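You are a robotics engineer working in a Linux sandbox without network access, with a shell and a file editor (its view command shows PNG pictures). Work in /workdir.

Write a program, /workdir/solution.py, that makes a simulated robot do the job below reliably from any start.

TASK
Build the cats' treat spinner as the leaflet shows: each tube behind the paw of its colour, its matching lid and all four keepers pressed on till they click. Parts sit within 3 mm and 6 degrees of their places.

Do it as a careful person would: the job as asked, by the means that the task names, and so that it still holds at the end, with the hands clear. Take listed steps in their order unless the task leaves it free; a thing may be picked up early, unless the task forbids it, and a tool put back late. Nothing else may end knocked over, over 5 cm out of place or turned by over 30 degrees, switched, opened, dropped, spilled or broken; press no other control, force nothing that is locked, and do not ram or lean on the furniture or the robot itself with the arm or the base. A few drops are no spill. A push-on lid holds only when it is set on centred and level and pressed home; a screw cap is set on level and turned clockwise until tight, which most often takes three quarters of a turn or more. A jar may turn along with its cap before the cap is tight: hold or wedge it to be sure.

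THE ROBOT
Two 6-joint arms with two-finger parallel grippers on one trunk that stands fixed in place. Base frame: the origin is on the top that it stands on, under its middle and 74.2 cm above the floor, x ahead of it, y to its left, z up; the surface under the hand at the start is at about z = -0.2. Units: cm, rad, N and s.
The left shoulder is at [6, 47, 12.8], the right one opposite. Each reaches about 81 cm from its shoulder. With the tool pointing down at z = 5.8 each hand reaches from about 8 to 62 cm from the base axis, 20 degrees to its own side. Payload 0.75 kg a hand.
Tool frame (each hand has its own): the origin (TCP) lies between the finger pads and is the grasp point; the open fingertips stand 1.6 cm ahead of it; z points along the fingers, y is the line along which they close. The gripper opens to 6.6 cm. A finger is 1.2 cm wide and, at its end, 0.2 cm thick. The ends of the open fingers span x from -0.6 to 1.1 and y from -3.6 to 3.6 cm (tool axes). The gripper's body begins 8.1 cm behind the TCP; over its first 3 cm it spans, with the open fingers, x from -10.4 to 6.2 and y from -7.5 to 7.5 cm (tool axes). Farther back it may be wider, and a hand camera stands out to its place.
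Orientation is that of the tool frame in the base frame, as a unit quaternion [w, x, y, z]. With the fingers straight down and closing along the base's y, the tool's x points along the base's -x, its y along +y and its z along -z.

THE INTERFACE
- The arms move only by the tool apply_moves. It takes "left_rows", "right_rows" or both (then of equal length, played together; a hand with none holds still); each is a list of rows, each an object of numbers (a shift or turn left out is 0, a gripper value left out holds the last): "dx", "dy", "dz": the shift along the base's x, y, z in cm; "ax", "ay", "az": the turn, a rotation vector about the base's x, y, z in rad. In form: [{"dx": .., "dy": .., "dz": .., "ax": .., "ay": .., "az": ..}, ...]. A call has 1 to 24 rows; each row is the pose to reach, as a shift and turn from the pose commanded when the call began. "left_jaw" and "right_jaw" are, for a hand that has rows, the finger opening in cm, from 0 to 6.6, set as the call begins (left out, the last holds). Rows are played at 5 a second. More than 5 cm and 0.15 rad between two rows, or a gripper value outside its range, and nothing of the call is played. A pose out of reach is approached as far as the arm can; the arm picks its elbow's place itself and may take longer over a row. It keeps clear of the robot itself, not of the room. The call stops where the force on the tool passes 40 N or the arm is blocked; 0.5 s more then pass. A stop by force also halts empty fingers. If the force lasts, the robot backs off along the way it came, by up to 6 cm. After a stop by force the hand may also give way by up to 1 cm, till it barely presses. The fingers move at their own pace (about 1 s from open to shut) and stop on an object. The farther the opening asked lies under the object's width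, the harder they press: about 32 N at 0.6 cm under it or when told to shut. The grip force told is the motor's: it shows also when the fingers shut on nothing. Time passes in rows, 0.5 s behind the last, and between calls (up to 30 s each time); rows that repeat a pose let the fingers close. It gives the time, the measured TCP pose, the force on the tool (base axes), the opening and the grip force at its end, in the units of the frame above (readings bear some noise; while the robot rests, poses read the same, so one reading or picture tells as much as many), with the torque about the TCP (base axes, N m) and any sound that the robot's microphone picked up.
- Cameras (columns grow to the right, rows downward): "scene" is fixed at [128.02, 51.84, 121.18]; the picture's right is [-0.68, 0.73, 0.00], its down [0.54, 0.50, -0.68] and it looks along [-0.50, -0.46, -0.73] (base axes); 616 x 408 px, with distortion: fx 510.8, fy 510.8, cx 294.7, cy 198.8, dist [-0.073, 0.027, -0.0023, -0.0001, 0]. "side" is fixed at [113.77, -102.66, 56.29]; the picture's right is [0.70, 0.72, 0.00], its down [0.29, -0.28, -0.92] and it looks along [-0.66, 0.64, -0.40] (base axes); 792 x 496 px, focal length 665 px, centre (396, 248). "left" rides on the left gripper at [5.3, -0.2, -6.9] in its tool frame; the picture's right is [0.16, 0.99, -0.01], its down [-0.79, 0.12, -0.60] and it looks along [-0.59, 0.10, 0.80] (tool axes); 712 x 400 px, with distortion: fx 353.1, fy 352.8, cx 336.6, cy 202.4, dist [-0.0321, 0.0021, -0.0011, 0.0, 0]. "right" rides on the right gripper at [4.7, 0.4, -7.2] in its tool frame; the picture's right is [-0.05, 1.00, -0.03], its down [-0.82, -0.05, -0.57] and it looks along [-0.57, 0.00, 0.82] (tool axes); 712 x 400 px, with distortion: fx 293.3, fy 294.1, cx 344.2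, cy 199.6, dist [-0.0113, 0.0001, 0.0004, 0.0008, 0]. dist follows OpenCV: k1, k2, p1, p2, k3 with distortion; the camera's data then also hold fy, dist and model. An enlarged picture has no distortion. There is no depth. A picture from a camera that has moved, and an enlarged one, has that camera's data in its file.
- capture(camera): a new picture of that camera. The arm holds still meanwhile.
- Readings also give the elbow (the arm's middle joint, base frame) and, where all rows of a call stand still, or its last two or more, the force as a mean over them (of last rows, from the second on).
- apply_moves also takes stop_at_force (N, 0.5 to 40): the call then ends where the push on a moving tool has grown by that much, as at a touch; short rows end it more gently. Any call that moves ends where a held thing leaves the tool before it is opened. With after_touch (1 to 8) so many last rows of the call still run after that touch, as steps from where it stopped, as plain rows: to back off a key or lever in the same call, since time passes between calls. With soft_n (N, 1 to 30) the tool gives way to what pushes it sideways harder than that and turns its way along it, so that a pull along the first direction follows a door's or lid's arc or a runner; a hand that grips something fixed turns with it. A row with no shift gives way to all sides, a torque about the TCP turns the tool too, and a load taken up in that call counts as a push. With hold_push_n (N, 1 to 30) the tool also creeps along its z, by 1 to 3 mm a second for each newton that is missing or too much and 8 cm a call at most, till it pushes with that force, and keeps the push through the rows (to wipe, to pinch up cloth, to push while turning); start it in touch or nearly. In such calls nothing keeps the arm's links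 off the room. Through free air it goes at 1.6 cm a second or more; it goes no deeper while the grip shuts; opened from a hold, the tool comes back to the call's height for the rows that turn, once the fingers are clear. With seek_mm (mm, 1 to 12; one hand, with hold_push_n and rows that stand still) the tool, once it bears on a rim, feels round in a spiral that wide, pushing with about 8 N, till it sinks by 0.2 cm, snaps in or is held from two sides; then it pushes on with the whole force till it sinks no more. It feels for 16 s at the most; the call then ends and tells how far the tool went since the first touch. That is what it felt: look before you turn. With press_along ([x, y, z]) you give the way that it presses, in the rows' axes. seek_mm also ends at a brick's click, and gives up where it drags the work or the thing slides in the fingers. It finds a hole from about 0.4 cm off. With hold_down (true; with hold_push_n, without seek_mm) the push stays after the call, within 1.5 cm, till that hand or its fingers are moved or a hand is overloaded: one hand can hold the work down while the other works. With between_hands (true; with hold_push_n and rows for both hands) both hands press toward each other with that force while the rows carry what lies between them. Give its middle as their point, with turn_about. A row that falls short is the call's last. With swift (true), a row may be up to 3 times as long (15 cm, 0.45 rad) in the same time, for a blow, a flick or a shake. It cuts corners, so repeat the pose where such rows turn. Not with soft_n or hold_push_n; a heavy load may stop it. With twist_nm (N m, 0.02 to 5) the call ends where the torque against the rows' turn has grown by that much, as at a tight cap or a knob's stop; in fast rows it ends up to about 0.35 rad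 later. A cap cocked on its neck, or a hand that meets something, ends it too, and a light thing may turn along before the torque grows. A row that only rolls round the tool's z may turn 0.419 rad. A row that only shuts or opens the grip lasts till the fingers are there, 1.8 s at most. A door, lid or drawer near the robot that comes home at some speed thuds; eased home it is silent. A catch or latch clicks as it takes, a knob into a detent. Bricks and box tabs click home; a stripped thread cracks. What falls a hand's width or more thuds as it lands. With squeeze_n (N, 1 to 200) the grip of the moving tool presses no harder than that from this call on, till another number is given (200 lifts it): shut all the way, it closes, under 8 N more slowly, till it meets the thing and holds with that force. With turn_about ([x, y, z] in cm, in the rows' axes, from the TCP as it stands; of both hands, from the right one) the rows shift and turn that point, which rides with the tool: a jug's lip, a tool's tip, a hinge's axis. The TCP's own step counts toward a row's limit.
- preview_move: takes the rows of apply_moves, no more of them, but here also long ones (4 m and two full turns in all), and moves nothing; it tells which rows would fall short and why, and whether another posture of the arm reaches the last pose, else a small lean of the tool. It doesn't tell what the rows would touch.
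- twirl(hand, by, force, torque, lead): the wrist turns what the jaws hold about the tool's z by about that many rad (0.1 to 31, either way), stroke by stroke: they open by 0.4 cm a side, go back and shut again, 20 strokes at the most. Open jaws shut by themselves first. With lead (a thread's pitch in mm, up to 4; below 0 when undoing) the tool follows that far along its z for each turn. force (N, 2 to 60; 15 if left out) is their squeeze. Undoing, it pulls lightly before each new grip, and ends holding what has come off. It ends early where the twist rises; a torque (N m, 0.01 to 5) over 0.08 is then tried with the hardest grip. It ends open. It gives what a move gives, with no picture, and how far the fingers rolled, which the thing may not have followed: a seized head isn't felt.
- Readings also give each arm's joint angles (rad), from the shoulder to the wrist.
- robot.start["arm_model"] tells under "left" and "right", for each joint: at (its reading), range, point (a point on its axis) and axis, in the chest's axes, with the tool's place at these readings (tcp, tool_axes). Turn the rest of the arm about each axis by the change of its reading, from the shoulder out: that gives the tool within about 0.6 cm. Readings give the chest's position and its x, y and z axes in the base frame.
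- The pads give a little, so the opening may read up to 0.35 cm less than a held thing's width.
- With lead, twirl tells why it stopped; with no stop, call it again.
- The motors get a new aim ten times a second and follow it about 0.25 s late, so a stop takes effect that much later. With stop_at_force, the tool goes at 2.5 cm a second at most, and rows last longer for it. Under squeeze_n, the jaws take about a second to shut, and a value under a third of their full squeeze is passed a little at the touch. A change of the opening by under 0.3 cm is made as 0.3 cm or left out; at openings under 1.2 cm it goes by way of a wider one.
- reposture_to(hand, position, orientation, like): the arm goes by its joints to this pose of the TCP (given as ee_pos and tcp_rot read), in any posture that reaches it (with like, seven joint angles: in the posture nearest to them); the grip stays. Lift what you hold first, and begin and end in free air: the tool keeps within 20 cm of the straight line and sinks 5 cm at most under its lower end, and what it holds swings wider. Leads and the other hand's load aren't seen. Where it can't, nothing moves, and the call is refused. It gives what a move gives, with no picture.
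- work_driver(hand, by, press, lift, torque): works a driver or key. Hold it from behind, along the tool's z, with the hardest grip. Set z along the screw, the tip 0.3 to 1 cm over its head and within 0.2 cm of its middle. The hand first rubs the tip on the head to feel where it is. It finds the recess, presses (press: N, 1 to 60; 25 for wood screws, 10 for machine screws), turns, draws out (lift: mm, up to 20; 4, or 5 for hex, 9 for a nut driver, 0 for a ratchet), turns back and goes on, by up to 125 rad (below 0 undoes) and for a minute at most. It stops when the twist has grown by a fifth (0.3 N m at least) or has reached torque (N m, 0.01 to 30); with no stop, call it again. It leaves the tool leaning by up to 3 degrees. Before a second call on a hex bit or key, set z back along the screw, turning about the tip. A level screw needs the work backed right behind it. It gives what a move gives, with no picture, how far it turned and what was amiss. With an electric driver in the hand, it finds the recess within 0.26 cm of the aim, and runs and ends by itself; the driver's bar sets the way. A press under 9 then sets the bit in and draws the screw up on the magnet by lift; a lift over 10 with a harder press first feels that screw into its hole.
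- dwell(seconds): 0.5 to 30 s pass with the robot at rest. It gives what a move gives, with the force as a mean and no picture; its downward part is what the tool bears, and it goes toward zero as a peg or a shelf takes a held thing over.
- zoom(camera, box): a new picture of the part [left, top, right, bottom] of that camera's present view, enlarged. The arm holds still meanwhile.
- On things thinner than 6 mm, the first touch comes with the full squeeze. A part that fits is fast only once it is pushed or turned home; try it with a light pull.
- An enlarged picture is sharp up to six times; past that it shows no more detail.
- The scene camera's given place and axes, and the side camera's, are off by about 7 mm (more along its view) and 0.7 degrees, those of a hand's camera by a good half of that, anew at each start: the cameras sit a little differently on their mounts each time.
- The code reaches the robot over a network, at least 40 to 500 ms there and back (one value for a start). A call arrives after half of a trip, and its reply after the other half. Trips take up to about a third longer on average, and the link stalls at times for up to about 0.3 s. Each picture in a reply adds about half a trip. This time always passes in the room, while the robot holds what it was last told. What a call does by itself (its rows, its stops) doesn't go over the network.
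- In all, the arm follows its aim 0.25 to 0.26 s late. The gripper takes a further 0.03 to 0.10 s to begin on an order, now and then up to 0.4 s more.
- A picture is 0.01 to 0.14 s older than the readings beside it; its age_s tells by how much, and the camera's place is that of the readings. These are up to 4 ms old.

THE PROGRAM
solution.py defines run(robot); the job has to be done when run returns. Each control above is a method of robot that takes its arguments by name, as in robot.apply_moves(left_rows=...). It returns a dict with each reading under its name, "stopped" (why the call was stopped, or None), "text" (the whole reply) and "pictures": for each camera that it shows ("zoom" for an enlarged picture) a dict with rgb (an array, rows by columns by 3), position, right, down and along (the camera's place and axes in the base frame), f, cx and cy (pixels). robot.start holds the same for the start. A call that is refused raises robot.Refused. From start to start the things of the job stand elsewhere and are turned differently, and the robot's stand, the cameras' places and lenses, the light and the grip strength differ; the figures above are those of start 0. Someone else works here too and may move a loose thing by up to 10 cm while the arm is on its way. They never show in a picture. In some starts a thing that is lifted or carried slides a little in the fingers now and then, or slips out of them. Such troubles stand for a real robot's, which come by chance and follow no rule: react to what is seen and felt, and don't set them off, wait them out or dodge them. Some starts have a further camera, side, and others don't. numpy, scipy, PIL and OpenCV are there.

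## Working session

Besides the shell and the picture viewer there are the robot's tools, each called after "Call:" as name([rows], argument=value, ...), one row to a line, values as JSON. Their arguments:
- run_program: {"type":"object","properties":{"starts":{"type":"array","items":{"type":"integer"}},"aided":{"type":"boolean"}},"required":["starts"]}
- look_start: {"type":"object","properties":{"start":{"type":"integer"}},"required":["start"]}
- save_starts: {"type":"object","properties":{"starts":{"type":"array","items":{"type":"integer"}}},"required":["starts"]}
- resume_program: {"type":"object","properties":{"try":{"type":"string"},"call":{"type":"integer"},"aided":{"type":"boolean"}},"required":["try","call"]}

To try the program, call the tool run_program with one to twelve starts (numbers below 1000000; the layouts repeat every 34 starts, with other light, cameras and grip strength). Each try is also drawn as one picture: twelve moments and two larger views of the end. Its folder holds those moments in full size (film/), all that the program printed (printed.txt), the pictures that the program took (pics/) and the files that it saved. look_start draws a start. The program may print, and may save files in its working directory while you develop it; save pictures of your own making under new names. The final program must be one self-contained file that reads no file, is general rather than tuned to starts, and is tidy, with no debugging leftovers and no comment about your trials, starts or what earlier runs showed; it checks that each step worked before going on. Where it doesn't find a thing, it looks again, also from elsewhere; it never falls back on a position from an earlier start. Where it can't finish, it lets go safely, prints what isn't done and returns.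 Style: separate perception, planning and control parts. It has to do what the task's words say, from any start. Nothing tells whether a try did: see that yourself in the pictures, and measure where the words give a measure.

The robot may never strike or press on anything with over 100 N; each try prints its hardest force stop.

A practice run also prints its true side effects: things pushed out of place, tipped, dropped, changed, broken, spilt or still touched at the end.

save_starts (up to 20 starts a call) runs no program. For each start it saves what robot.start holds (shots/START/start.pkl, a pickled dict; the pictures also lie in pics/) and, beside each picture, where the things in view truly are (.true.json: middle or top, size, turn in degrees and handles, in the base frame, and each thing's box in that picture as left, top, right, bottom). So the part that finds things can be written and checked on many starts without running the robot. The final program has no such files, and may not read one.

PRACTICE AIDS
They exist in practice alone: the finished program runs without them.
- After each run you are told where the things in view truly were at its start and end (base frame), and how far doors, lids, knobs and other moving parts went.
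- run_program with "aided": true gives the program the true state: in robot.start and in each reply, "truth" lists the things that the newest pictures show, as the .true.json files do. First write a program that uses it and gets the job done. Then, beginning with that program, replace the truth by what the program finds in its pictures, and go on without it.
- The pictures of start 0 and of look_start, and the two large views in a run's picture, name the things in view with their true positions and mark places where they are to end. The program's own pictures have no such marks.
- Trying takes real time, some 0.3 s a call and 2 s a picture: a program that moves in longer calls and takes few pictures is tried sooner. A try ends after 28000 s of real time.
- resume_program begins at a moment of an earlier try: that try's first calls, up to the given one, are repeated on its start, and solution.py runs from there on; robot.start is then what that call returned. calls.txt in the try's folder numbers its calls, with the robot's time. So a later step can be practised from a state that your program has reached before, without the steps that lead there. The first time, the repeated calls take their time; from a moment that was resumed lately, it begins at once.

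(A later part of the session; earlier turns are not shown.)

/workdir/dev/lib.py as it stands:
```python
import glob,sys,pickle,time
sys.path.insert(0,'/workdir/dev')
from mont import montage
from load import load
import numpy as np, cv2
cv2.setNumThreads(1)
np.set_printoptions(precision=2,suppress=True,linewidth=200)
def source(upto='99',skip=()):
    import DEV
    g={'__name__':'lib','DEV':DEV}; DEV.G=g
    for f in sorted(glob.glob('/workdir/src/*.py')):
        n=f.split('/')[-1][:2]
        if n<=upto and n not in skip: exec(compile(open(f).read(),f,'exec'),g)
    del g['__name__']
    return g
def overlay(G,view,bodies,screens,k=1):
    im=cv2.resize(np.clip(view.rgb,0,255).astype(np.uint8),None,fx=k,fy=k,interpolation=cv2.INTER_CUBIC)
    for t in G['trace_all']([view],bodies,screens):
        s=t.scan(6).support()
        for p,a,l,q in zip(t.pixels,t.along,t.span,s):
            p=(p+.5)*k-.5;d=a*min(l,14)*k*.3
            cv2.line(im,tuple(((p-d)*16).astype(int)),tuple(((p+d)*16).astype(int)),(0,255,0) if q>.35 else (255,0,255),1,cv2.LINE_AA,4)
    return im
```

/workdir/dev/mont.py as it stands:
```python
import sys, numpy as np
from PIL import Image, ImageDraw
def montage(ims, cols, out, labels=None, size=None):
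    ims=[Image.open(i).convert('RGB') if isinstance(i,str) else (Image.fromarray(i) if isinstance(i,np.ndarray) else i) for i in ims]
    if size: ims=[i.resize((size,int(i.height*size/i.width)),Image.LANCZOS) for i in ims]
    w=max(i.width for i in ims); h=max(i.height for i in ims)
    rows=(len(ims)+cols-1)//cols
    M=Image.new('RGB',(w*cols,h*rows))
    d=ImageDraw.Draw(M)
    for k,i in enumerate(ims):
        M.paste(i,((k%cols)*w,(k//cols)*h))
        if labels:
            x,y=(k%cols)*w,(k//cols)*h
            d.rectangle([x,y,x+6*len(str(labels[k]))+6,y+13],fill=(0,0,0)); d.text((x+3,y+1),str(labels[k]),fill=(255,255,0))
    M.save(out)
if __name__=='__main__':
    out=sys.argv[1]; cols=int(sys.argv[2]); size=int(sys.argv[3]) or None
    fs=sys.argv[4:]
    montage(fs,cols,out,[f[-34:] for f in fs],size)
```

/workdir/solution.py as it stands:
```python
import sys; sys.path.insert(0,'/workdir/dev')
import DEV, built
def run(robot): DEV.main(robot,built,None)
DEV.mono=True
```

```bash
cd /workdir; cat src/80_job*; cat dev/build.py; cat dev/sum dev/seg dev/x dev/mk
```

```text
# ======================================================================================
# The job
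# ======================================================================================

SEARCH_GRID = [np.array([x, y, 0.0]) for x in (34, 59) for y in (-55, -28, -1, 26)]


class Job:
    STEPS, PRESSES = 24, 3  # the most that are spent on one seat

    def __init__(self, robot):
        self.robot, self.scene = robot, Scene(robot)
        self.searcher, self.planner = Searcher(self.scene), Planner(self.scene)
        self.skills = Skills(robot, self.scene, self.planner)
        self.seats, self.errands = [], []
        self.board_origin, self.slides_left, self.fumbles, self.unfound = None, 3, 0, 0

    def find_board(self, surveyor):
        for swing in (0, 0.3, 0.6):
            if swing:
                self.skills.swing_out(swing)
            if any(surveyor.find_board(WORK_CENTRE + shift * Y) for shift in (0, -25, 25)):
                return
        raise Trouble("the board is not to be seen")

    def survey(self):
        scene, skills, surveyor = self.scene, self.skills, Surveyor(self.scene)
        skills.get_ready()
        self.find_board(surveyor)
        surveyor.find_rest()
        for side, thing in itertools.product(SHOULDERS, (None, scene.board)):
            skills.glance_at(side, (thing or scene.trays[side]).place, surveyor)
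        skills.park()
        self.seats = leaflet_seats(scene.board, surveyor.complete())
        self.board_origin = scene.board.world
        self.errands = [seat for seat in self.seats if seat.kind in BEARABLE]
        DEV.note('size', scene.board.size, [s.tone for s in self.seats[4:7]], 'lacking', [m.kind for m in surveyor.lacking()])

    def take_stock(self):
        """Brings the seats into line with where the parts were last seen."""
        scene = self.scene
        for seat in self.seats:
            if seat.base and not seat.base.part or seat.part not in scene.things:
                seat.part, seat.clicked = None, False
            elif not seat.clicked and not seat.holds(seat.part, scene.board):
                DEV.note('UNSEATED', seat.kind, seat.part.local[:3, 3], lean(seat.part.local))
                seat.part.attach(scene.table, seat.part.world)
                seat.part = None
            if not seat.part and (not seat.base or seat.base.part):
                for part in scene.loose_parts:
                    if seat.holds(part, scene.board):
                        seat.part = part
                        part.attach(seat.frame(scene.board).parent, part.world)

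    def next_seat(self):
        """The first seat that needs work, unless a step of the leaflet before it has failed."""
        self.take_stock()
        self.errands = [seat for seat in self.errands if seat.steps < self.STEPS // 2]
        if self.errands:
            return self.errands[0]
        for _, row in itertools.groupby(self.seats, lambda seat: seat.kind):
            row = list(row)
            for seat in row:
                if not seat.done and seat.steps < self.STEPS and seat.presses < self.PRESSES:
                    return seat
            if not all(seat.part for seat in row):
                break
        return None

    def search(self, seat):
        """Looks for each missing part where it was last, then all over the table."""
        scene, searcher = self.scene, self.searcher
        for model in searcher.lacking():
            guesses = [part.world for part in scene.lost[::-1] if part.shape is model.shape]
            last = guesses[0][:3, 3] * (1, 1, 0) if guesses else scene.board.place
            if seat.takes(model) and not seat.part and seat not in self.errands:
                guesses += [seat.frame(scene.board).world @ rest(height) for height in range(4)]
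            best = (0.0, None, [])
            for middle in [last, *sorted(SEARCH_GRID, key=lambda spot: length(spot - last))]:
                searcher.glances = []
                for side in sorted(SHOULDERS, key=lambda side: -length(SHOULDERS[side] - middle)):
                    self.skills.glance_at(side, middle, searcher)
                best = max(best, searcher.find_astray(model, middle, guesses), key=lambda find: find[0])
                if best[0] > 0.55:
                    break
            searcher.glances = []
            if best[0] > 0.38:
                searcher.adopt(best[2], [best[1]], 0)
        self.unfound = len(searcher.lacking())
        if not self.has_part_for(seat):
            seat.steps += self.STEPS // 2
        self.skills.park()

    def has_part_for(self, seat):
        return seat.part or any(map(seat.takes, self.scene.loose_parts))

    def recover(self):
        self.skills.retreat()
        self.searcher.check()
        if self.scene.holder:
            self.searcher.find_held(self.scene.holder)

    def choose(self, seat):
        """The next transfer: toward the seat, or out of its way."""
        scene, place = self.scene, seat.frame(self.scene.board).world
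        if scene.holder:
            parts = [scene.holder.held]
        else:
            strays = [part for part in scene.loose_parts if scene.board.distance(part.centre * (1, 1, 0)) < 0.5]
            parts = strays[:1] or list(filter(seat.takes, scene.loose_parts))
        direct = seat.takes(parts[0]) and (self.fumbles < 2 or not scene.holder)
        return self.planner.next_transfer(parts, place if direct else None)

    def fill(self, seat):
        """Picks a part for the seat, or brings the one in hand a stage further."""
        scene, skills, transfer = self.scene, self.skills, self.choose(seat)
        drive = skills.drives[transfer.side]
        parent = seat.frame(scene.board).parent if transfer.final else scene.table
        goal = Frame(inverse(parent.world) @ transfer.goal, parent)
        if not scene.holder:
            self.fumbles = 0
            skills.pick(transfer)
        elif transfer.final:
            skills.insert(drive, goal)
            seat.part, seat.clicked = transfer.part, drive.clicked
            skills.release(drive, parent)
        else:
            skills.set_down(drive, goal)

    def lay_ready(self, seat):
        """Brings the seat's part a stage nearer to its depot, if it needs one."""
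        scene, planner = self.scene, self.planner
        part = scene.holder.held if scene.holder else next(filter(seat.takes, scene.loose_parts))
        if seat.depot is None:
            seat.depot = planner.depot(part, seat, self.seats[:self.seats.index(seat)])
        if seat.depot is None or length(part.place - seat.depot[:3, 3]) < 2 and not scene.holder:
            self.errands.remove(seat)
            return
        try:
            transfer = planner.next_transfer([part], seat.depot)
        except Trouble:
            self.errands.remove(seat)
            return
        if scene.holder:
            self.skills.set_down(self.skills.drives[transfer.side], Frame(transfer.goal))
        else:
            self.skills.pick(transfer)

    def advance(self, seat):
        """Takes the next step toward finishing a seat."""
        missing = len(self.searcher.lacking()) > self.unfound or not self.has_part_for(seat)
        if missing and not self.scene.holder:
            self.search(seat)
        elif self.slides_left:
            slide = self.planner.board_transfer(self.board_origin)
            self.slides_left = self.slides_left - 1 if slide else 0
            if slide:
                self.skills.slide_board(slide)
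        elif seat in self.errands:
            self.lay_ready(seat)
        elif seat.part:
            seat.presses += 1
            seat.clicked = self.skills.press_home(self.planner.in_place(seat.part, touches_on(seat.part)))
        else:
            self.fill(seat)

    def work(self):
        """Takes step after step; after trouble, and at the end, it looks everything over."""
        shaken, inspected, last = False, False, None
        while (seat := self.next_seat()) or not inspected:
            DEV.checkpoint(self)
            inspected = seat is None
            if seat is not last:
                self.planner.doubt, last = 0, seat
            try:
                if shaken or inspected:
                    self.recover()
                else:
                    seat.steps += 1
                    self.advance(seat)
                shaken = False
            except (Trouble, self.robot.Refused) as trouble:
                print(f"Trouble: {trouble}.")
                self.skills.let_swing_back()
                shaken = not shaken
                self.fumbles += 1
                self.planner.doubt += 1

    def finish(self):
        """Puts down what is still held, takes the hands away and tells what is not done."""
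        scene, skills = self.scene, self.skills
        with contextlib.suppress(Trouble, self.robot.Refused):
            if scene.holder:
                transfer = self.planner.next_transfer([scene.holder.held], None)
                skills.set_down(skills.drives[transfer.side], Frame(transfer.goal))
        with contextlib.suppress(Trouble, self.robot.Refused):
            if scene.holder:
                skills.release(skills.drives[scene.holder.side], scene.table)
        with contextlib.suppress(Trouble, self.robot.Refused):
            skills.park()
        for seat in self.seats:
            if not seat.done:
                name = f"the {seat.tone} {seat.kind}" if seat.tone in COLOURS else f"one {seat.kind}"
                print(f"Not done: {name} {'has not clicked' if seat.part else 'is not in place'}.")


def run(robot):
    job = Job(robot)
    try:
        job.survey()
    except (Trouble, robot.Refused) as trouble:
        print(f"Not done: nothing is built, since {trouble}.")
        return
    job.work()
    job.finish()
"""build.py dev [run call] | final"""
import glob,sys,re
src='\n\n'.join(open(f).read() for f in sorted(glob.glob('/workdir/src/*.py')))
open('/workdir/dev/built.py','w').write(src.replace('import cv2\n','import cv2, DEV\n',1))
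if sys.argv[1]=='final':
    open('/workdir/solution.py','w').write(''.join(l for l in src.splitlines(True) if not l.lstrip().startswith('DEV.')))
elif sys.argv[1]=='dev':
    res=(sys.argv[2],int(sys.argv[3])) if sys.argv[3:] else None
    open('/workdir/solution.py','w').write(f"import sys; sys.path.insert(0,'/workdir/dev')\nimport DEV, built\ndef run(robot): DEV.main(robot,built,{res})\n")
#!/usr/bin/env python3
"""sum RUN : one short account for each start of a run"""
import sys,glob,re
run=sys.argv[1] if sys.argv[1:] else sorted(glob.glob('/workdir/runs/*'))[-1].split('/')[-1][:3]
for d in sorted(glob.glob(f'/workdir/runs/{run}*')):
    out=[]; look=ck=0
    for l in open(d+'/log.txt'):
        l=re.sub(r'(?<![0-9])0\.','.',re.sub(r' +',' ',l.strip())).replace('[ ','[').replace(' ]',']'); w=l.split()
        if not w: continue
        if w[0] in('look','drawn'): look=w[1]
        elif w[0]=='==': ck=w[2]
        elif w[0]=='GRIP': out.append(f"{w[1][0]}{w[3][0].upper()}{float(w[5]):.0f}"+('' if w[-1]=='True' else '>'))
        elif w[0]=='press': out[-1]+=f"p{w[1]}"+('' if w[2]=='True' else 'NO')
        elif w[0]=='BLOCKED': out[-1]+=f'!B{look}'
        elif w[0]=='WIDE': out[-1]+=f'!W{int(look)+1}'
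        elif w[0]=='size': out.append(f's={w[1]}'+l.split('lacking')[1].replace(' []',''))
        elif w[0]=='Not': out.append('-'+w[4][0])
        elif w[0]=='camera' and float(max(re.findall(r'\.\d+',l.split(']')[0])))<.8: out.append(l)
        elif w[0] in('Trouble:','WEED','GONE','FOUND','UNSEATED','held','follow','END','refused','LEAN','SWUNG') or 'Error' in w[0] or 'built.' in w[0]: out.append(f'\n   [c{ck} l{look}] {l[:150]}\n  ' if w[0]!='END' else l)
        elif w[0]=='>' and 'snap' not in l and int(w[1])>3 and not l.endswith(' N'): out.append(f"<{w[1]}:{l.split(' w ')[1][:70]}>")
    t=re.sub(r'\n +\n','\n',' '.join(out)); t=re.sub(r'np.float64\((.?\...)\d*\)',r'\1',t); print(d.split('/')[-1],t if len(t)<1500 else t[:1200]+' ..... '+t[-300:])
#!/bin/bash
# seg RUN from_look to_look [exclude]
cd /workdir; W=${W:-150} dev/log $1 "route|^plan|ckpt|stops so far: [0-9], the hardest at [0-9]* N\$${4:+|$4}" | sed 's/ grip \[[^]]*\]//; s/ tool \[[^]]*\]//; s/ c[0-9]* t=[0-9]*//; s/TRUE err \[[^]]*\]//' | awk -v a="look $2 " -v b="look $3 " 'index($0,a){p=1} index($0,b){p=0} p'
#!/bin/bash
# run a snippet from stdin with off imported
cd /workdir/dev; (echo "from off import *"; cat) > _x$$.py; python3 _x$$.py "$@"; rm _x$$.py
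#!/bin/bash
# mk RUN CALL HOOK
echo "import sys; sys.path.insert(0,'/workdir/dev')
import DEV, built, hook
def run(robot): DEV.main(robot,built,('$1',$2),hook.$3)" > /workdir/solution.py
```

```bash
cd /workdir; cat dev/off.py; cat dev/DEV.py; dev/sum 034
```

```text
import sys,glob,time,pickle; sys.path.insert(0,'/workdir/dev')
import DEV, built
from built import *
from lib import overlay,montage
DEV.G=vars(built)
def ck(run,call): return DEV.U(open(sorted(glob.glob(f'/workdir/runs/*{run}*/ckpt/{call}.pkl'))[-1],'rb')).load()
DEV.patch(built)
def rec(run,k): return DEV.U(open(sorted(glob.glob(f'/workdir/runs/*{run}*/rec/{k}.pkl'))[-1],'rb')).load()
def relook(run,k,prep=None):
    S,h,far,close,loose,DEV.truth=rec(run,k); S.far_views=lambda p:far; h.camera.view=lambda *a,**k:close[0]; h.learn=lambda:0; DEV.looked=lambda *a:0
    prep and prep(S)
    try: S.look(h,None,loose)
    except Trouble as e: print(e)
    return S,h,far+close,loose
import numpy as np, cv2, sys, os, time, pickle, traceback, glob
cv2.setNumThreads(1); np.set_printoptions(precision=2,suppress=True,linewidth=200)
G=None; mono=False; quiet=False; count=0; verbose=False; truth=None; T0=time.time(); simt=0; calls=0; robot=None
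N={'spinner board':'board','slotted upright':'upright','treat tube':'tube','black keeper':'keeper','tube lid':'lid'}
def note(*a):
    if not quiet: print(*[round(float(x),2) if isinstance(x,(float,np.floating)) else x for x in a])
def extra(r):
    return ' | '.join(l for l in r['text'].split('\n') if not l.startswith(('t:','left_','right_','chest','left joints allow','right joints allow')))
def called(drive,control,args):
    global truth,simt
    r=drive.reply; truth=r.get('truth',truth); simt=r['t']; e=extra(r)
    if e or verbose: note('   >',calls,r['t'],control,{k:(len(v) if 'rows' in k else v) for k,v in args.items() if k not in('position','orientation','like')},drive.hand.reading[:3,3],'F',r[drive.side+'_force'],'w',drive.hand.width,e)
def true(scene,body):
    if not truth: return ''
    tb=[t for t in truth if t['name']=='spinner board']; c=[t for t in truth if N.get(t['name'])==body.kind]
    if not tb or not c: return ''
    tb=tb[0]; off=scene.board.centre-tb['centre']; t=min(c,key=lambda t:np.linalg.norm(body.centre-off-t['centre']))
    return f"TRUE err {body.centre-off-t['centre']} tilt {t['tilt']} foot,top {(np.array(t['foot_top_z'])-tb['foot_top_z'][0])/tb['size'][0]*27}"
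def miss(scene,hand,goal):
    e=G['to_twist'](G['inverse'](goal.world)@hand.held.world)
    note('  part-goal',e[:3],e[3:]*57,'grip',G['to_twist'](G['pose'](-G['PAD'])@hand.grip.local)*[1,1,1,57,57,57],'base lean',G['lean'](goal.world)*57,true(scene,hand.held))
def looked(scene,hand,views,loose,own):
    global count
    from lib import overlay,montage
    count+=1; bodies=scene.landmarks+([hand.held] if hand.held else [])
    focus=[b for b in loose if hasattr(b,'shape')]+([hand.held] if hand.held else [])
    note(f'  look {count} c{calls} t={simt:.0f} own {own:.2f} tool',hand.tool.offset()[:3],*[f"{b.kind} {np.array([G['support']([v],b,scene.things)[0] for v in views])}"+(f" moved {np.linalg.norm(b.offset()[:3]):.2f}" if np.linalg.norm(b.offset()[:3])>.1 else '') for b in focus])
    os.makedirs('look',exist_ok=True)
    montage([overlay(G,v,bodies,scene.things) for v in views],3,f'look/{count:03d}.jpg')
def drawn(scene,views,name,more=[]):
    global count
    from lib import overlay,montage
    count+=1; os.makedirs('look',exist_ok=True); note('  drawn',count,name)
    montage([overlay(G,v,scene.things+more,scene.things+more) for v in views],3,f'look/{count:03d}.jpg')
class Proxy:
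    def __init__(s,r): s._r=r; s.start=dict(r.start,pictures={k:v for k,v in r.start['pictures'].items() if not(mono and k=='side')}); s.Refused=r.Refused
    def __getattr__(s,n):
        f=getattr(s._r,n)
        def g(**k):
            global calls,truth,zooms
            zooms+=n=='zoom'
            calls+=1; r=f(**k); truth=r.get('truth',truth); return r
        return g
class P(pickle.Pickler):
    def persistent_id(s,o): return 'robot' if o is robot else None
class U(pickle.Unpickler):
    def persistent_load(s,i): return robot
job0=None; zooms=0
def tag(view): view.src=(os.getcwd(),zooms-1)
def record(*things):
    if robot is None: return
    class Q(pickle.Pickler):
        def persistent_id(s,o): return 'robot' if o is robot or (len(things)>1 and isinstance(o,G['PoseErrors'])) else None
    os.makedirs('rec',exist_ok=True); Q(open(f'rec/{count+1}.pkl','wb')).dump((*things,truth))
def pic(d,k):
    import json
    f=sorted(glob.glob(d+'/pics/*_zoom.png'),key=lambda f:int(os.path.basename(f).split('_')[0]))[k]; p=json.load(open(f[:-3]+'json')); p['rgb']=cv2.imread(f)[...,::-1]; return p
def patch(built):
    V=built.View
    def st(s,d): src,frame,blinds=d; V.__init__(s,pic(*src),frame,blinds); s.src=src
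    V.__getstate__=lambda s:(s.src,s.frame,s.blinds); V.__setstate__=st
def checkpoint(job):
    global job0; job0=job
    if robot is None: return
    os.makedirs('ckpt',exist_ok=True); P(open(f'ckpt/{calls}.pkl','wb')).dump(job); note(f'== ckpt {calls} t={simt:.0f} real {time.time()-T0:.0f}')
def main(r,built,resume=None,hook=None):
    global G,robot,calls
    patch(built); G=vars(built); robot=Proxy(r); out=sys.stdout; sys.stdout=open('log.txt','w',1)
    try:
        if resume:
            calls=resume[1]; job=U(open(sorted(glob.glob(f'/workdir/runs/*{resume[0]}*/ckpt/{calls}.pkl'))[-1],'rb')).load()
            if hook: hook(job)
            else: job.work(); job.finish()
        elif hook: hook(robot)
        else: built.run(robot)
    except Exception: print(traceback.format_exc(limit=-2)); job0 and checkpoint(job0)
    note(f'END calls {calls} real {time.time()-T0:.0f} cpu {time.process_time():.0f}')
034_start3413 
   [c0 l0] WEED upright [47.87 -31.13 .14] .18 72.87
   s=1.04 bR24 bR12 tL24> tR12 lL24> lR33 uR42 uR24 uR0 uR0 tL24 tL42!W69 tR0 kR33p14 kR24p14 kR12p18 kR0p14 lL33!W111!B114!B116!W118!B118p18 lL42!W125!W126!B127p18 lR0 
   [c710 l134] Trouble: the lid is not seen where it should be.
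   [c718 l134] follow tray [.04 .56 . . -. 3.14] .52
   [c726 l134] FOUND lid [49.88 -67.03 -.49] 1.78 [.65 .48] TRUE err [-.05 .62 -.08] tilt 0 foot,top [. 1.24]
   lR12p14 END calls 779 real 1753 cpu 173
034_start3414 s=.93 bR24 uR0 uR0 uR12!W21 uR24 tL42!W37!W38 tL24 
   [c251 l43] Trouble: there is no free way for the arm.
   [c251 l43] follow board [. . . . . .] .49
   [c251 l43] held .71 [-.01 -. .01 . . .]
  !W45 tL12 kR0p18 kR12!W67p14 kR24!W71!W72p14 kR33p14 lL42!W87!W89!B89!B91!B93!B95!B98!B100 
   [c482 l100] Trouble: the lid does not go into its seat.
   [c560 l100] held .56 [-. .02 . .01 . -.]
   lL42p14 lL24!B116!W118!B118!W121 
   [c635 l124] Trouble: the lid cannot be lined up with its seat.
   [c635 l124] UNSEATED tube [2.55 -.21 10.42] .24
   [c692 l124] GONE tube [38.56 -6.05 10.05] .18
   [c692 l124] held .61 [.05 .03 -.08 .01 -.14 -.]
  !W126 
   [c715 l127] FOUND tube [37.82 -3.93 10.3] .61 [.56 .46] TRUE err [-.11 -.05 .06] tilt 0 foot,top [4.8 14.83]
   lL24!W134!B134!W136!B136!B139!B141!W143!B143!W144p14 lL12!W149 
   [c835 l152] Trouble: the board is not seen where it should be.
   [c852 l152] held .59 [-.03 .02 .04 .02 . -.]
  p14 
   [c885 l156] GONE tube [35.47 2.01 10.31] .1
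   -t -l END calls 1012 real 2377 cpu 296
034_start3415 s=1.07 bR24 bR24 lL42> lR0 lL24> lR12 uR24 uR24 uR12 uR12 tL12> tR33 tL12> 
   [c416 l74] Trouble: the tube is not seen where it should be.
   [c427 l74] FOUND tube [47.59 21.21 2.22] 90.37 [.51 .37] TRUE err [-.18 -.18 -.03] tilt 90 foot,top [-.93 5.59]
   [c427 l75] FOUND tube [47.86 21.38 2.49] 89.3 [.61 .42] TRUE err [.09 -.02 .21] tilt 90 foot,top [-.93 5.59]
   tL50> tR33 tL42 kR24p14 kR24p18 kR12p18 kR0p18 lR33!W125!W129!W130!W131!W132!B132!W133!W135!B135!W137!W138!B138p9 lR12!W148!B148p9 lL42p18 END calls 902 real 1761 cpu 241
034_start3416 
   [c0 l0] WEED upright [63.39 -40.7 .27] .01 231.7
   [c0 l0] WEED upright [42.24 -50.03 .24] .25 100.7
   s=1.06 ['upright', 'upright'] 
   [c37 l1] FOUND upright [45.99 -25.12 3.47] 89.99 [.41 .41] TRUE err [8.39 5.22 -3.65] tilt 0 foot,top [.47 13.45]
   [c37 l2] FOUND upright [65. 16.9 3.14] 80.33 [.4 .3] TRUE err [19.15 41.24 -2.82] tilt 0 foot,top [.47 13.45]
   [c37 l3] FOUND upright [44.47 -31.1 1.77] .83 [.57 .52] TRUE err [.07 -.05 1.52] tilt 0 foot,top [.47 13.45]
   [c37 l4] FOUND upright [36.14 -23.75 3.] 90.27 [.4 .4] TRUE err [-1.46 6.55 -4.15] tilt 0 foot,top [.47 13.45]
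   [c37 l5] FOUND upright [65.4 5.28 1.26] 88.74 [.41 .36] TRUE err [20.97 43.11 -5.71] tilt 0 foot,top [.47 13.45]
   [c37 l6] FOUND upright [44.88 -34.57 2.28] 1.53 [.59 .56] TRUE err [.47 -3.42 2.03] tilt 0 foot,top [.47 13.45]
   bR12 lL24> lR12 uR33!W25 uR12 
   [c228 l31] Trouble: the upright is not seen where it should be.
   [c240 l31] FOUND upright [43.88 -37.87 .35] .68 [.61 .54] TRUE err [-.02 -.13 .11] tilt 0 foot,top [.47 13.45]
   uR24 uR24 uR12 tL12> tR33 tL12> tR24 tL12> tR24 kR33p18 kR24p18 kR12p14 kR0p18 lR33!W124p14 lL24> lR24p9 lL12> lR24!W149p18 END calls 911 real 1765 cpu 275
```

Call:
save_starts(starts=[999983,712345,500017,250033,123457,88001,45003,10009])

```text
shots/999983: start.pkl, pics/000_scene.true.json, pics/000_right.true.json, pics/000_left.true.json, pics/000_side.true.json
shots/712345: start.pkl, pics/000_scene.true.json, pics/000_right.true.json, pics/000_left.true.json, pics/000_side.true.json
shots/500017: start.pkl, pics/000_scene.true.json, pics/000_right.true.json, pics/000_left.true.json, pics/000_side.true.json
shots/250033: start.pkl, pics/000_scene.true.json, pics/000_right.true.json, pics/000_left.true.json, pics/000_side.true.json
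shots/123457: start.pkl, pics/000_scene.true.json, pics/000_right.true.json, pics/000_left.true.json, pics/000_side.true.json
shots/88001: start.pkl, pics/000_scene.true.json, pics/000_right.true.json, pics/000_left.true.json, pics/000_side.true.json
shots/45003: start.pkl, pics/000_scene.true.json, pics/000_right.true.json, pics/000_left.true.json, pics/000_side.true.json
shots/10009: start.pkl, pics/000_scene.true.json, pics/000_right.true.json, pics/000_left.true.json, pics/000_side.true.json
```

```bash
cd /workdir; ls shots | wc -l; for d in shots/*; do ls $d/pics | grep -c side.png; done | sort | uniq -c
```

```text
42
     42 1
```

```bash
cd /workdir/dev; python3 build.py dev; cat ../solution.py
```

```text
import sys; sys.path.insert(0,'/workdir/dev')
import DEV, built
def run(robot): DEV.main(robot,built,None)
```

Call:
run_program(starts=[3417,3418,3419,3420,3421,3422,3423,3424], aided=true)

```text
start 3417: the program ran to its end; ended at 1195 s after 898 calls; force stops 0; side effects: none; picture: runs/036_start3417/film.png
truly, at the start (base frame, cm): spinner board middle [47.2, -14.0, 1.2], turned -8.0 degrees; slotted upright middle [41.0, -53.6, 6.8], turned -92.0 degrees; slotted upright middle [41.2, -47.3, 6.8], turned -92.0 degrees; slotted upright middle [41.4, -41.0, 6.8], turned -92.0 degrees; slotted upright middle [41.6, -34.8, 6.8], turned -92.0 degrees; treat tube middle [43.8, 12.7, 5.3], turned 29.0 degrees; treat tube middle [40.4, 4.5, 5.3], turned 94.0 degrees; treat tube middle [39.2, 25.1, 5.3], turned 178.0 degrees; black keeper middle [52.3, -54.0, 1.9], turned 88.0 degrees; black keeper middle [52.5, -47.7, 1.9], turned 88.0 degrees; black keeper middle [52.7, -41.4, 1.9], turned 88.0 degrees; black keeper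 middle [52.9, -35.1, 1.9], turned 88.0 degrees; tube lid middle [52.4, 13.1, 1.0], turned -77.0 degrees; tube lid middle [53.2, 27.0, 1.0], turned 122.0 degrees; tube lid middle [56.4, 4.5, 1.0], turned 139.0 degrees; treat spinner leaflet middle [16.7, -9.7, 12.7], turned 91.0 degrees
truly, at the end (base frame, cm): spinner board middle [43.2, -14.3, 1.2], turned -26.0 degrees; slotted upright middle [52.5, -18.7, 7.1], turned 154.0 degrees; slotted upright middle [46.3, -15.7, 7.1], turned 154.0 degrees; slotted upright middle [40.1, -12.8, 7.1], turned 154.0 degrees; slotted upright middle [33.9, -9.8, 7.1], turned 154.0 degrees; treat tube middle [37.0, -11.3, 9.5], turned -26.0 degrees; treat tube middle [43.2, -14.2, 9.5], turned 154.0 degrees; treat tube middle [49.4, -17.1, 9.5], turned -26.0 degrees; black keeper middle [40.1, -12.8, 13.3], turned 154.0 degrees; black keeper middle [33.9, -9.8, 13.3], turned -26.0 degrees; black keeper middle [46.3, -15.7, 13.3], turned -26.0 degrees; black keeper middle [52.4, -18.7, 13.3], turned -26.0 degrees; tube lid middle [37.0, -11.3, 14.1], turned -118.0 degrees; tube lid middle [43.2, -14.2, 14.1], turned 82.0 degrees; tube lid middle [49.3, -17.2, 14.1], turned 97.0 degrees; green shorts middle [21.0, -72.8, 3.5], its own corners (two of the hem, then the upper outer ends) [[16.8, -77.5, 0.4], [27.9, -76.0, 0.4], [29.5, -78.3, 2.9], [16.4, -81.7, 0.7]], the middle of its top edge [29.5, -74.0, 4.8], 19% lying open

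start 3418: the program ran to its end; ended at 894 s after 791 calls; force stops 0; side effects: none; picture: runs/036_start3418/film.png
truly, at the start (base frame, cm): spinner board middle [46.1, -4.0, 0.8], turned 176.0 degrees; slotted upright middle [41.9, -46.0, 6.7], turned -90.0 degrees; slotted upright middle [41.9, -39.4, 6.7], turned -90.0 degrees; slotted upright middle [41.9, -32.8, 6.7], turned -90.0 degrees; slotted upright middle [42.0, -26.2, 6.7], turned -90.0 degrees; treat tube middle [41.1, 16.5, 5.2], turned -131.0 degrees; treat tube middle [39.6, 36.0, 5.2], turned -36.0 degrees; treat tube middle [44.8, 27.2, 5.2], turned -63.0 degrees; black keeper middle [51.8, -46.2, 1.5], turned -18.0 degrees; black keeper middle [53.8, -39.4, 1.6], turned 90.0 degrees; black keeper middle [53.8, -32.8, 1.6], turned 105.0 degrees; black keeper middle [54.1, -28.3, 1.5], turned -87.0 degrees; tube lid middle [51.5, 36.3, 0.7], turned 53.0 degrees; tube lid middle [53.2, 18.2, 0.7], turned 127.0 degrees; tube lid middle [51.5, 27.5, 0.7], turned 122.0 degrees; treat spinner tray middle [47.6, -36.1, 0.7], turned 90.0 degrees
truly, at the end (base frame, cm): spinner board middle [45.0, -0.8, 0.8], turned 151.0 degrees; slotted upright middle [35.5, 4.5, 7.0], turned -29.0 degrees; slotted upright middle [41.9, 0.9, 7.0], turned -29.0 degrees; slotted upright middle [48.1, -2.6, 7.0], turned -29.0 degrees; slotted upright middle [54.5, -6.1, 7.0], turned -29.0 degrees; treat tube middle [51.3, -4.3, 9.6], turned -28.0 degrees; treat tube middle [45.0, -0.8, 9.6], turned -29.0 degrees; treat tube middle [38.8, 2.7, 9.6], turned -30.0 degrees; black keeper middle [54.5, -6.1, 13.6], turned 150.0 degrees; black keeper middle [48.1, -2.6, 13.6], turned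 151.0 degrees; black keeper middle [35.5, 4.5, 13.6], turned 151.0 degrees; black keeper middle [41.9, 0.9, 13.6], turned -30.0 degrees; tube lid middle [51.3, -4.3, 14.4], turned -31.0 degrees; tube lid middle [45.0, -0.8, 14.4], turned 82.0 degrees; tube lid middle [38.8, 2.7, 14.4], turned 77.0 degrees; green shorts middle [24.5, -66.5, 3.2], its own corners (two of the hem, then the upper outer ends) [[20.6, -71.4, 0.0], [31.6, -69.3, 0.0], [33.3, -71.6, 2.5], [20.4, -75.2, 0.2]], the middle of its top edge [33.0, -67.3, 4.4], 18% lying open

start 3419: the program ran to its end; ended at 1023 s after 826 calls; force stops 0; side effects: none; picture: runs/036_start3419/film.png
truly, at the start (base frame, cm): spinner board middle [49.7, -9.8, 1.1], turned 144.0 degrees; slotted upright middle [45.3, -49.7, 6.9], turned -96.0 degrees; slotted upright middle [46.0, -43.2, 6.9], turned -96.0 degrees; slotted upright middle [46.8, -36.8, 6.9], turned -96.0 degrees; slotted upright middle [47.5, -30.4, 6.9], turned -96.0 degrees; treat tube middle [49.1, 15.1, 5.3], turned 158.0 degrees; treat tube middle [51.5, 30.7, 5.3], turned -76.0 degrees; treat tube middle [50.5, 21.5, 5.3], turned -147.0 degrees; black keeper middle [56.9, -51.0, 1.9], turned 84.0 degrees; black keeper middle [55.6, -44.3, 1.8], turned 156.0 degrees; black keeper middle [58.3, -38.1, 1.9], turned 84.0 degrees; black keeper middle [59.1, -31.7, 1.9], turned 84.0 degrees; tube lid middle [62.1, 24.0, 0.9], turned -149.0 degrees; tube lid middle [59.3, 31.8, 0.9], turned -72.0 degrees; tube lid middle [61.5, 13.2, 0.9], turned 70.0 degrees; treat spinner leaflet middle [21.3, -2.6, 12.5], turned 90.0 degrees
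truly, at the end (base frame, cm): spinner board middle [39.6, -7.2, 1.1], turned 99.0 degrees; slotted upright middle [41.2, -17.7, 7.2], turned -81.0 degrees; slotted upright middle [40.2, -10.7, 7.2], turned 99.0 degrees; slotted upright middle [39.0, -3.7, 7.2], turned -81.0 degrees; slotted upright middle [38.0, 3.3, 7.2], turned -81.0 degrees; treat tube middle [40.6, -14.2, 9.7], turned -81.0 degrees; treat tube middle [39.6, -7.1, 9.7], turned -81.0 degrees; treat tube middle [38.5, -0.2, 9.7], turned 98.0 degrees; black keeper middle [38.0, 3.3, 13.6], turned -81.0 degrees; black keeper middle [41.2, -17.7, 13.6], turned -80.0 degrees; black keeper middle [39.0, -3.6, 13.6], turned 99.0 degrees; black keeper middle [40.2, -10.7, 13.6], turned 99.0 degrees; tube lid middle [40.6, -14.2, 14.4], turned 175.0 degrees; tube lid middle [39.6, -7.1, 14.4], turned -94.0 degrees; tube lid middle [38.5, -0.2, 14.4], turned 32.0 degrees; green shorts middle [26.2, -68.9, 3.4], its own corners (two of the hem, then the upper outer ends) [[22.1, -73.7, 0.3], [33.1, -72.0, 0.3], [34.7, -74.4, 2.8], [21.7, -77.6, 0.5]], the middle of its top edge [34.7, -70.1, 4.7], 18% lying open

start 3420: the simulator could not run this start; take another

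start 3421: the program ran to its end; ended at 1279 s after 826 calls; force stops 0; side effects: none; picture: runs/036_start3421/film.png
truly, at the start (base frame, cm): spinner board middle [53.2, -12.4, 0.8], turned 108.0 degrees; slotted upright middle [46.3, -51.9, 6.3], turned 85.0 degrees; slotted upright middle [47.1, -45.8, 6.3], turned -98.0 degrees; slotted upright middle [48.2, -36.8, 6.3], turned -113.0 degrees; slotted upright middle [48.7, -33.5, 6.3], turned -98.0 degrees; treat tube middle [50.8, 11.3, 4.8], turned -43.0 degrees; treat tube middle [46.1, 27.5, 4.8], turned 125.0 degrees; treat tube middle [53.1, 19.1, 4.8], turned -55.0 degrees; black keeper middle [57.3, -53.4, 1.5], turned 82.0 degrees; black keeper middle [58.2, -47.2, 1.5], turned 82.0 degrees; black keeper middle [59.0, -41.1, 1.5], turned 82.0 degrees; black keeper middle [58.3, -36.7, 1.4], turned -99.0 degrees; tube lid middle [61.6, 24.2, 0.6], turned 155.0 degrees; tube lid middle [58.9, 30.5, 0.6], turned -17.0 degrees; tube lid middle [62.4, 10.7, 0.6], turned 136.0 degrees; treat spinner leaflet middle [20.5, -3.8, 12.7], turned 88.0 degrees
truly, at the end (base frame, cm): spinner board middle [42.1, -10.0, 0.8], turned 107.0 degrees; slotted upright middle [39.1, -0.3, 6.6], turned 107.0 degrees; slotted upright middle [41.1, -6.8, 6.6], turned -73.0 degrees; slotted upright middle [43.0, -13.3, 6.6], turned -73.0 degrees; slotted upright middle [45.0, -19.8, 6.6], turned -73.0 degrees; treat tube middle [44.0, -16.6, 9.0], turned -73.0 degrees; treat tube middle [42.1, -10.1, 9.0], turned 107.0 degrees; treat tube middle [40.1, -3.6, 9.0], turned -73.0 degrees; black keeper middle [39.1, -0.3, 12.7], turned -72.0 degrees; black keeper middle [43.0, -13.3, 12.7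], turned 107.0 degrees; black keeper middle [41.1, -6.8, 12.7], turned 107.0 degrees; black keeper middle [45.0, -19.8, 12.7], turned -73.0 degrees; tube lid middle [44.0, -16.6, 13.5], turned -146.0 degrees; tube lid middle [42.1, -10.1, 13.5], turned -16.0 degrees; tube lid middle [40.1, -3.6, 13.5], turned 108.0 degrees; green shorts middle [24.7, -73.5, 3.1], its own corners (two of the hem, then the upper outer ends) [[20.4, -78.1, 0.0], [31.5, -76.8, 0.0], [33.1, -79.2, 2.5], [19.9, -82.0, 0.3]], the middle of its top edge [33.2, -74.9, 4.5], 19% lying open

start 3422: the simulator could not run this start; take another

start 3423: the program ran to its end; ended at 1204 s after 807 calls; force stops 0; side effects: none; picture: runs/036_start3423/film.png
truly, at the start (base frame, cm): spinner board middle [48.0, -3.2, 0.3], turned 85.0 degrees; slotted upright middle [52.4, -45.7, 5.7], turned -82.0 degrees; slotted upright middle [51.6, -39.7, 5.7], turned -82.0 degrees; slotted upright middle [49.9, -31.3, 5.7], turned 105.0 degrees; slotted upright middle [50.0, -27.7, 5.7], turned -82.0 degrees; treat tube middle [49.6, 38.9, 4.3], turned 168.0 degrees; treat tube middle [53.8, 30.6, 4.3], turned -142.0 degrees; treat tube middle [50.4, 19.9, 4.3], turned 0.0 degrees; black keeper middle [63.2, -44.3, 1.0], turned 98.0 degrees; black keeper middle [62.4, -38.3, 1.0], turned 98.0 degrees; black keeper middle [61.6, -32.2, 1.0], turned 98.0 degrees; black keeper middle [60.8, -26.2, 1.0], turned 98.0 degrees; tube lid middle [60.6, 32.1, 0.1], turned -68.0 degrees; tube lid middle [60.4, 38.7, 0.1], turned 75.0 degrees; tube lid middle [63.8, 25.2, 0.1], turned 97.0 degrees; green shorts middle [33.1, -65.2, 2.7], its own corners (two of the hem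, then the upper outer ends) [[29.2, -70.1, -0.4], [40.1, -67.9, -0.4], [41.9, -70.1, 2.0], [29.1, -74.4, -0.1]], the middle of its top edge [41.6, -65.8, 4.0], 19% lying open
truly, at the end (base frame, cm): spinner board middle [45.4, -5.9, 0.3], turned 85.0 degrees; slotted upright middle [44.6, -15.8, 6.0], turned -95.0 degrees; slotted upright middle [45.1, -9.2, 6.0], turned 85.0 degrees; slotted upright middle [45.7, -2.6, 6.0], turned -95.0 degrees; slotted upright middle [46.3, 4.0, 6.0], turned 85.0 degrees; treat tube middle [44.8, -12.4, 8.3], turned 85.0 degrees; treat tube middle [45.4, -5.9, 8.3], turned 85.0 degrees; treat tube middle [46.0, 0.7, 8.3], turned -96.0 degrees; black keeper middle [44.6, -15.8, 12.0], turned 85.0 degrees; black keeper middle [45.1, -9.2, 12.0], turned 85.0 degrees; black keeper middle [45.7, -2.6, 12.0], turned 84.0 degrees; black keeper middle [46.3, 4.0, 12.0], turned 84.0 degrees; tube lid middle [44.8, -12.4, 12.7], turned -44.0 degrees; tube lid middle [45.4, -5.9, 12.7], turned -35.0 degrees; tube lid middle [46.0, 0.7, 12.7], turned 48.0 degrees; green shorts middle [33.1, -65.2, 2.7], its own corners (two of the hem, then the upper outer ends) [[29.2, -70.1, -0.4], [40.1, -67.9, -0.4], [41.9, -70.1, 2.0], [29.1, -74.4, -0.1]], the middle of its top edge [41.6, -65.8, 4.0], 19% lying open

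start 3424: the simulator could not run this start; take another
```

```bash
cd /workdir; dev/sum 036; ls runs | tail -12; free -m
```

```text
036_start3417 s=.98 bR0 lL33> lR12 lL24> 
   [c136 l17] Trouble: the lid is not seen where it should be.
   [c153 l17] FOUND lid [45.04 22.56 .29] .85 [.69 .48] TRUE err [.1 .02 .03] tilt 0 foot,top [.51 1.83]
   lL24> lR12!W28!W29 uR12 uR0 uR0 uR0 tL0> tR33 tR42 tL42 kR24p18 kR12p14 kR0p14 kR0p18 lR12p14 lR12p14 lL42p9 END calls 898 real 1372 cpu 241
036_start3418 
   [c0 l0] WEED upright [41.59 -32.09 .12] .39 23.2
   s=1.03 bL12 uR33 uR33!B17 uR33 uR24!B33!B35 tL42 tL33!B51 tL12 kR33p14 kR24p14 kR24p14 kR24p14 lL42!W97p14 lL33p9 lL12!W108p9 
   [c778 l112] follow tray [1.95 -.48 . . . .17] .55
   END calls 791 real 1086 cpu 152
036_start3419 s=1.01 bR12 lL12> lR12 uR0 uR0 uR12 uR24 tL42> tR33 tL33 tL24 kR0p18 kR12p18 kR24p14 kR33p14 lR12p18 lL33p9 lL33p14 END calls 826 real 1212 cpu 192
036_start3420 s=1.01 bR24 bR12 uR24 uR0 uR0 uR12 tL42 tL33 tL12!W54 kR0 
   [c419 l60] Trouble: the board is not seen where it should be.
   [c424 l60] follow board [. . . . . .] .5
   [c424 l60] follow tray [3.54 -.63 -. -. . .05] .14
   [c424 l60] GONE keeper [54.94 -44.52 1.73] .0
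   [c424 l60] GONE keeper [56.74 -48.66 1.81] .0
   [c424 l60] GONE keeper [56.72 -27.06 1.79] .0
   [c424 l60] GONE tube [36.02 -14.11 11.18] .05
   [c424 l60] held .65 [.05 . -.03 .01 -.13 .]
   [c472 l63] FOUND keeper [66.58 -14.46 1.28] 86.53 [.7 .18] TRUE err [-.37 -.1 .01] tilt 87 foot,top [.29 2.84]
   [c472 l64] FOUND keeper [57.09 -23.02 2.68] 40.35 [.7 .22] TRUE err [-.24 -.01 -.01] tilt 41 foot,top [.29 5.38]
   [c472 l65] FOUND keeper [19.29 -39.62 3.9] 16.08 [.16 .13] TRUE err [-33.43 -23.76 .28] tilt 4 foot,top [2.15 5.18]
   [c472 l66] FOUND keeper [61.94 -6.67 2.45] 8.18 [.69 .11] TRUE err [-.31 -.17 .02] tilt 6 foot,top [.88 4.21]
   [c472 l67] FOUND tube [35.95 -14.14 11.2] .64 [.6 .49] TRUE err [-.19 .07 -.08] tilt 0 foot,top [4.79 14.77]
   kR12 <578:.0 heard: thud, thud | stopped in row 11 (right hand): the held thing > 
   [c576 l71] Trouble: the keeper has slipped out of the fingers.
   <579:6 ..... RUE err [-8.4 -3.92 14.81] tilt 13 foot,top [2.45 6.26]
   [c594 l82] FOUND keeper [19.39 -39.65 3.83] 18.89 [.33 .11] TRUE err [-27.04 -25.88 -.39] tilt 13 foot,top [2.45 6.26]
   [c594 l83] FOUND keeper [18.89 41.46 3.22] 46.25 [.33 .19] TRUE err [-27.64 55.25 -.96] tilt 13 foot,top [2.45 6.26]
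  
036_start3421 s=.96 bR12 lL24> lR12 uR24 uR12 uR12 uR0 tL33 tL42 tL12> tR33 kR33p14 kR12p18 kR12p14 kR0p18 lL33!W105!W106!W107!B107p14 lL42!W116!B116p14 lR12!W122p18 END calls 826 real 1438 cpu 204
036_start3422 s=.99 bR24 bR24 tL42> tR24 tL42> tR24 lL24> lR24 lL24> lR24 uR24 uR33 uR12!B75 uR0 tL42 tR24 tR0 kR42p18 kR24!W116p14 kR0p14 kR0!W130p18 lL42p14 lR24p14 lR0!W151p14 END calls 1009 real 1799 cpu 333
036_start3423 s=.94 bR0 lL33> lR33 uR42 uR24 uR24 uR0 tL33 tL42 tL50 kR42p14 kR33p14 kR12p14 kR12!W90p14 lL33p14 lL42!B109p14 lR12p9 END calls 807 real 1346 cpu 179
036_start3424 s=.97 bR24 lL12> lR24 uR0 uR0 uR12 uR33 tL12> tR33 tL42 tL24 kR12 
   [c499 l75] Trouble: the board is not seen where it should be.
   [c504 l75] follow board [. . . . . .] .32
   [c504 l75] follow tray [-3.11 13.21 . . -. .58] .14
   [c504 l75] GONE upright [41.78 -20.29 .32] .05
   [c504 l75] GONE keeper [57.03 -49.89 1.68] .0
   [c504 l75] GONE keeper [56.88 -53.86 1.67] .0
   [c504 l75] GONE keeper [56.18 -44.83 1.61] .0
   [c504 l75] GONE tube [41.2 -16.86 10.6] .0
   [c504 l75] GONE lid [35.11 -29.93 -.46] .01
   [c504 l75] held .59 [.01 .01 -.06 -. -.09 -.]
  !W78 
   [c553 l78] FOUND upright [41.82 -20.25 14.31] 179.83 [.4 .43] TRUE err [-.04 .06 1.45] tilt 0 foot,top [.82 13.86]
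   [c553 l79] FOUND upright [41.82 -20.23 14.41] 179.75 [.43 .44] TRUE err [-.04 .07 1.55] tilt 0 foot,top [.82 13.86]
   [c553 l80] FOUND upright [41.79 -20.41 2.12] 3.57 [.42 .42] TRUE err [.24 .17 1.73] tilt 0 foot,top [.82 13.86]
   [c553 l81] FOUND upright [41.81 -20.27 14.44] 179.58 [.43 .45] TRUE err [-.02 .02 1.58] tilt 0 foot,top [.82 13.86]
   [c553 l82] FOUND upright [55.89 -51.29 3.46] 97.17 [.37 .37] TRUE err [7.85 -31.01 -3.94] tilt 0 foot,top [.82 13.86]
   [c553 l83] FOUND upright [ ..... .57] .69 [.41 .51] TRUE err [-.09 -. -.1] tilt 0 foot,top [4.83 14.78]
   [c553 l98] FOUND tube [41.13 -16.88 10.58] .67 [.51 .45] TRUE err [-.01 .07 -.09] tilt 0 foot,top [4.83 14.78]
   [c553 l99] FOUND tube [41.18 -16.92 10.58] .42 [.49 .41] TRUE err [.04 .01 -.09] tilt 0 foot,top [4.83 14.78]
  
034_start3413
034_start3414
034_start3415
034_start3416
036_start3417
036_start3418
036_start3419
036_start3420
036_start3421
036_start3422
036_start3423
036_start3424
               total        used        free      shared  buff/cache   available
Mem:            3984         409        2468          13        1371        3575
Swap:              0           0           0
```

```bash
cd /workdir; dev/seg 036_start3420 56 61 | cut -c1-170; echo; dev/seg 036_start3424 71 76 | cut -c1-170 | head -24; python3 dev/mont.py view/a.jpg 1 1500 runs/036_start3420/look/058.jpg runs/036_start3420/look/059.jpg runs/036_start3420/look/060.jpg; dmesg 2>/dev/null | tail -3
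```

```text
 look 56 own .62 board [.77 .89 .61] tube [.73 .66 .57] moved .12
 RELEASED [-6.97 -.03 11.43] .78  tilt 0 foot,top [4.7 14.77]
GRIP keeper dark right tilt .0 w 4.24 [-. . 1.75] .06 True
 look 57 own .78 tray [.62 .57 .42] moved .14 keeper [.92 .63 .92]
 look 58 own .75 tray [.63 .57 .42] keeper [.9 .66 .87]
 width 4.19 4.24 open 6.44
 look 59 own .09 tray [.17 .22 .09] keeper [.5 .53 .75]
 look 60 own .18 board [.19 .74 .02] upright [.03 .57 .02] keeper [.68 .42 .75]
Trouble: the board is not seen where it should be.
follow board [. . . . . .] .5
follow tray [3.54 -.63 -. -. . .05] .14
 seated upright [.66 .88] [67. 73.2] [-.03 -.01 .02 .07 .07 .01]
 seated upright [.31 .91] [55.3 50.9] [-.03 -.03 .05 -.14 -.36 .09]
 seated upright [.04 .61] [103. 49.3] [-.06 .01 .08 -1.54 -.59 -.45]
 seated upright [.04 .77] [52.3 48.7] [-. -.01 .03 -1.22 .81 .29]
GONE keeper [54.94 -44.52 1.73] .0
GONE keeper [56.74 -48.66 1.81] .0
GONE keeper [56.72 -27.06 1.79] .0
 seated tube [.45 .67] [67.6 86.] [.08 -.04 .01 .29 -.31 -.31]
 seated tube [.08 .29] [52. 70.4] [-.19 -.6 -.02 -1.17 .49 .]
GONE tube [36.02 -14.11 11.18] .05
 seated tube [.07 .75] [52.2 71.] [.11 .11 .03 -.17 .68 .62]
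held .65 [.05 . -.03 .01 -.13 .]

 look 71 own .64 board [.79 .77 .49] tube [.65 .74 .77]
 RELEASED [7.03 -. 11.4] .4  tilt 0 foot,top [4.83 14.89]
GRIP keeper dark right tilt 12.0 w 4.06 [.26 -. 1.81] .11 True
 look 72 own .71 tray [.59 .72 .26] keeper [.97 .56 .98]
 look 73 own .75 tray [.54 .73 .37] keeper [.97 .53 .98]
 width 3.98 4.06 open 6.06
 look 74 own .18 tray [.15 .15 .17] moved .13 keeper [.91 .67 .84]
 look 75 own .11 board [.1 .46 .02] upright [.04 .06 .02] keeper [.58 .63 .68]
Trouble: the board is not seen where it should be.
follow board [. . . . . .] .32
follow tray [-3.11 13.21 . . -. .58] .14
 seated upright [.64 .79] [63.2 100.6] [. .03 -.03 -.11 .44 .02]
 seated upright [.03 .11] [106. 69.8] [.01 .1 .03 -1.67 .5 -.01]
GONE upright [41.78 -20.29 .32] .05
 seated upright [.05 .5] [46. 68.2] [.02 -. .13 1.9 -1.7 .55]
 seated upright [.01 .76] [23.6 94.6] [-.02 -.01 -.02 -.19 .69 .95]
GONE keeper [57.03 -49.89 1.68] .0
GONE keeper [56.88 -53.86 1.67] .0
GONE keeper [56.18 -44.83 1.61] .0
 seated tube [. .] [90.4 100.67] [. . -. .01 .04 -.]
GONE tube [41.2 -16.86 10.6] .0
 seated tube [.01 .72] [20. 98.69] [-.25 -.27 .13 .87 -.64 -.46]
 seated tube [.41 .75] [30.8 110.08] [.1 -.08 .04 -.37 -.14 .17]
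GONE lid [35.11 -29.93 -.46] .01
```

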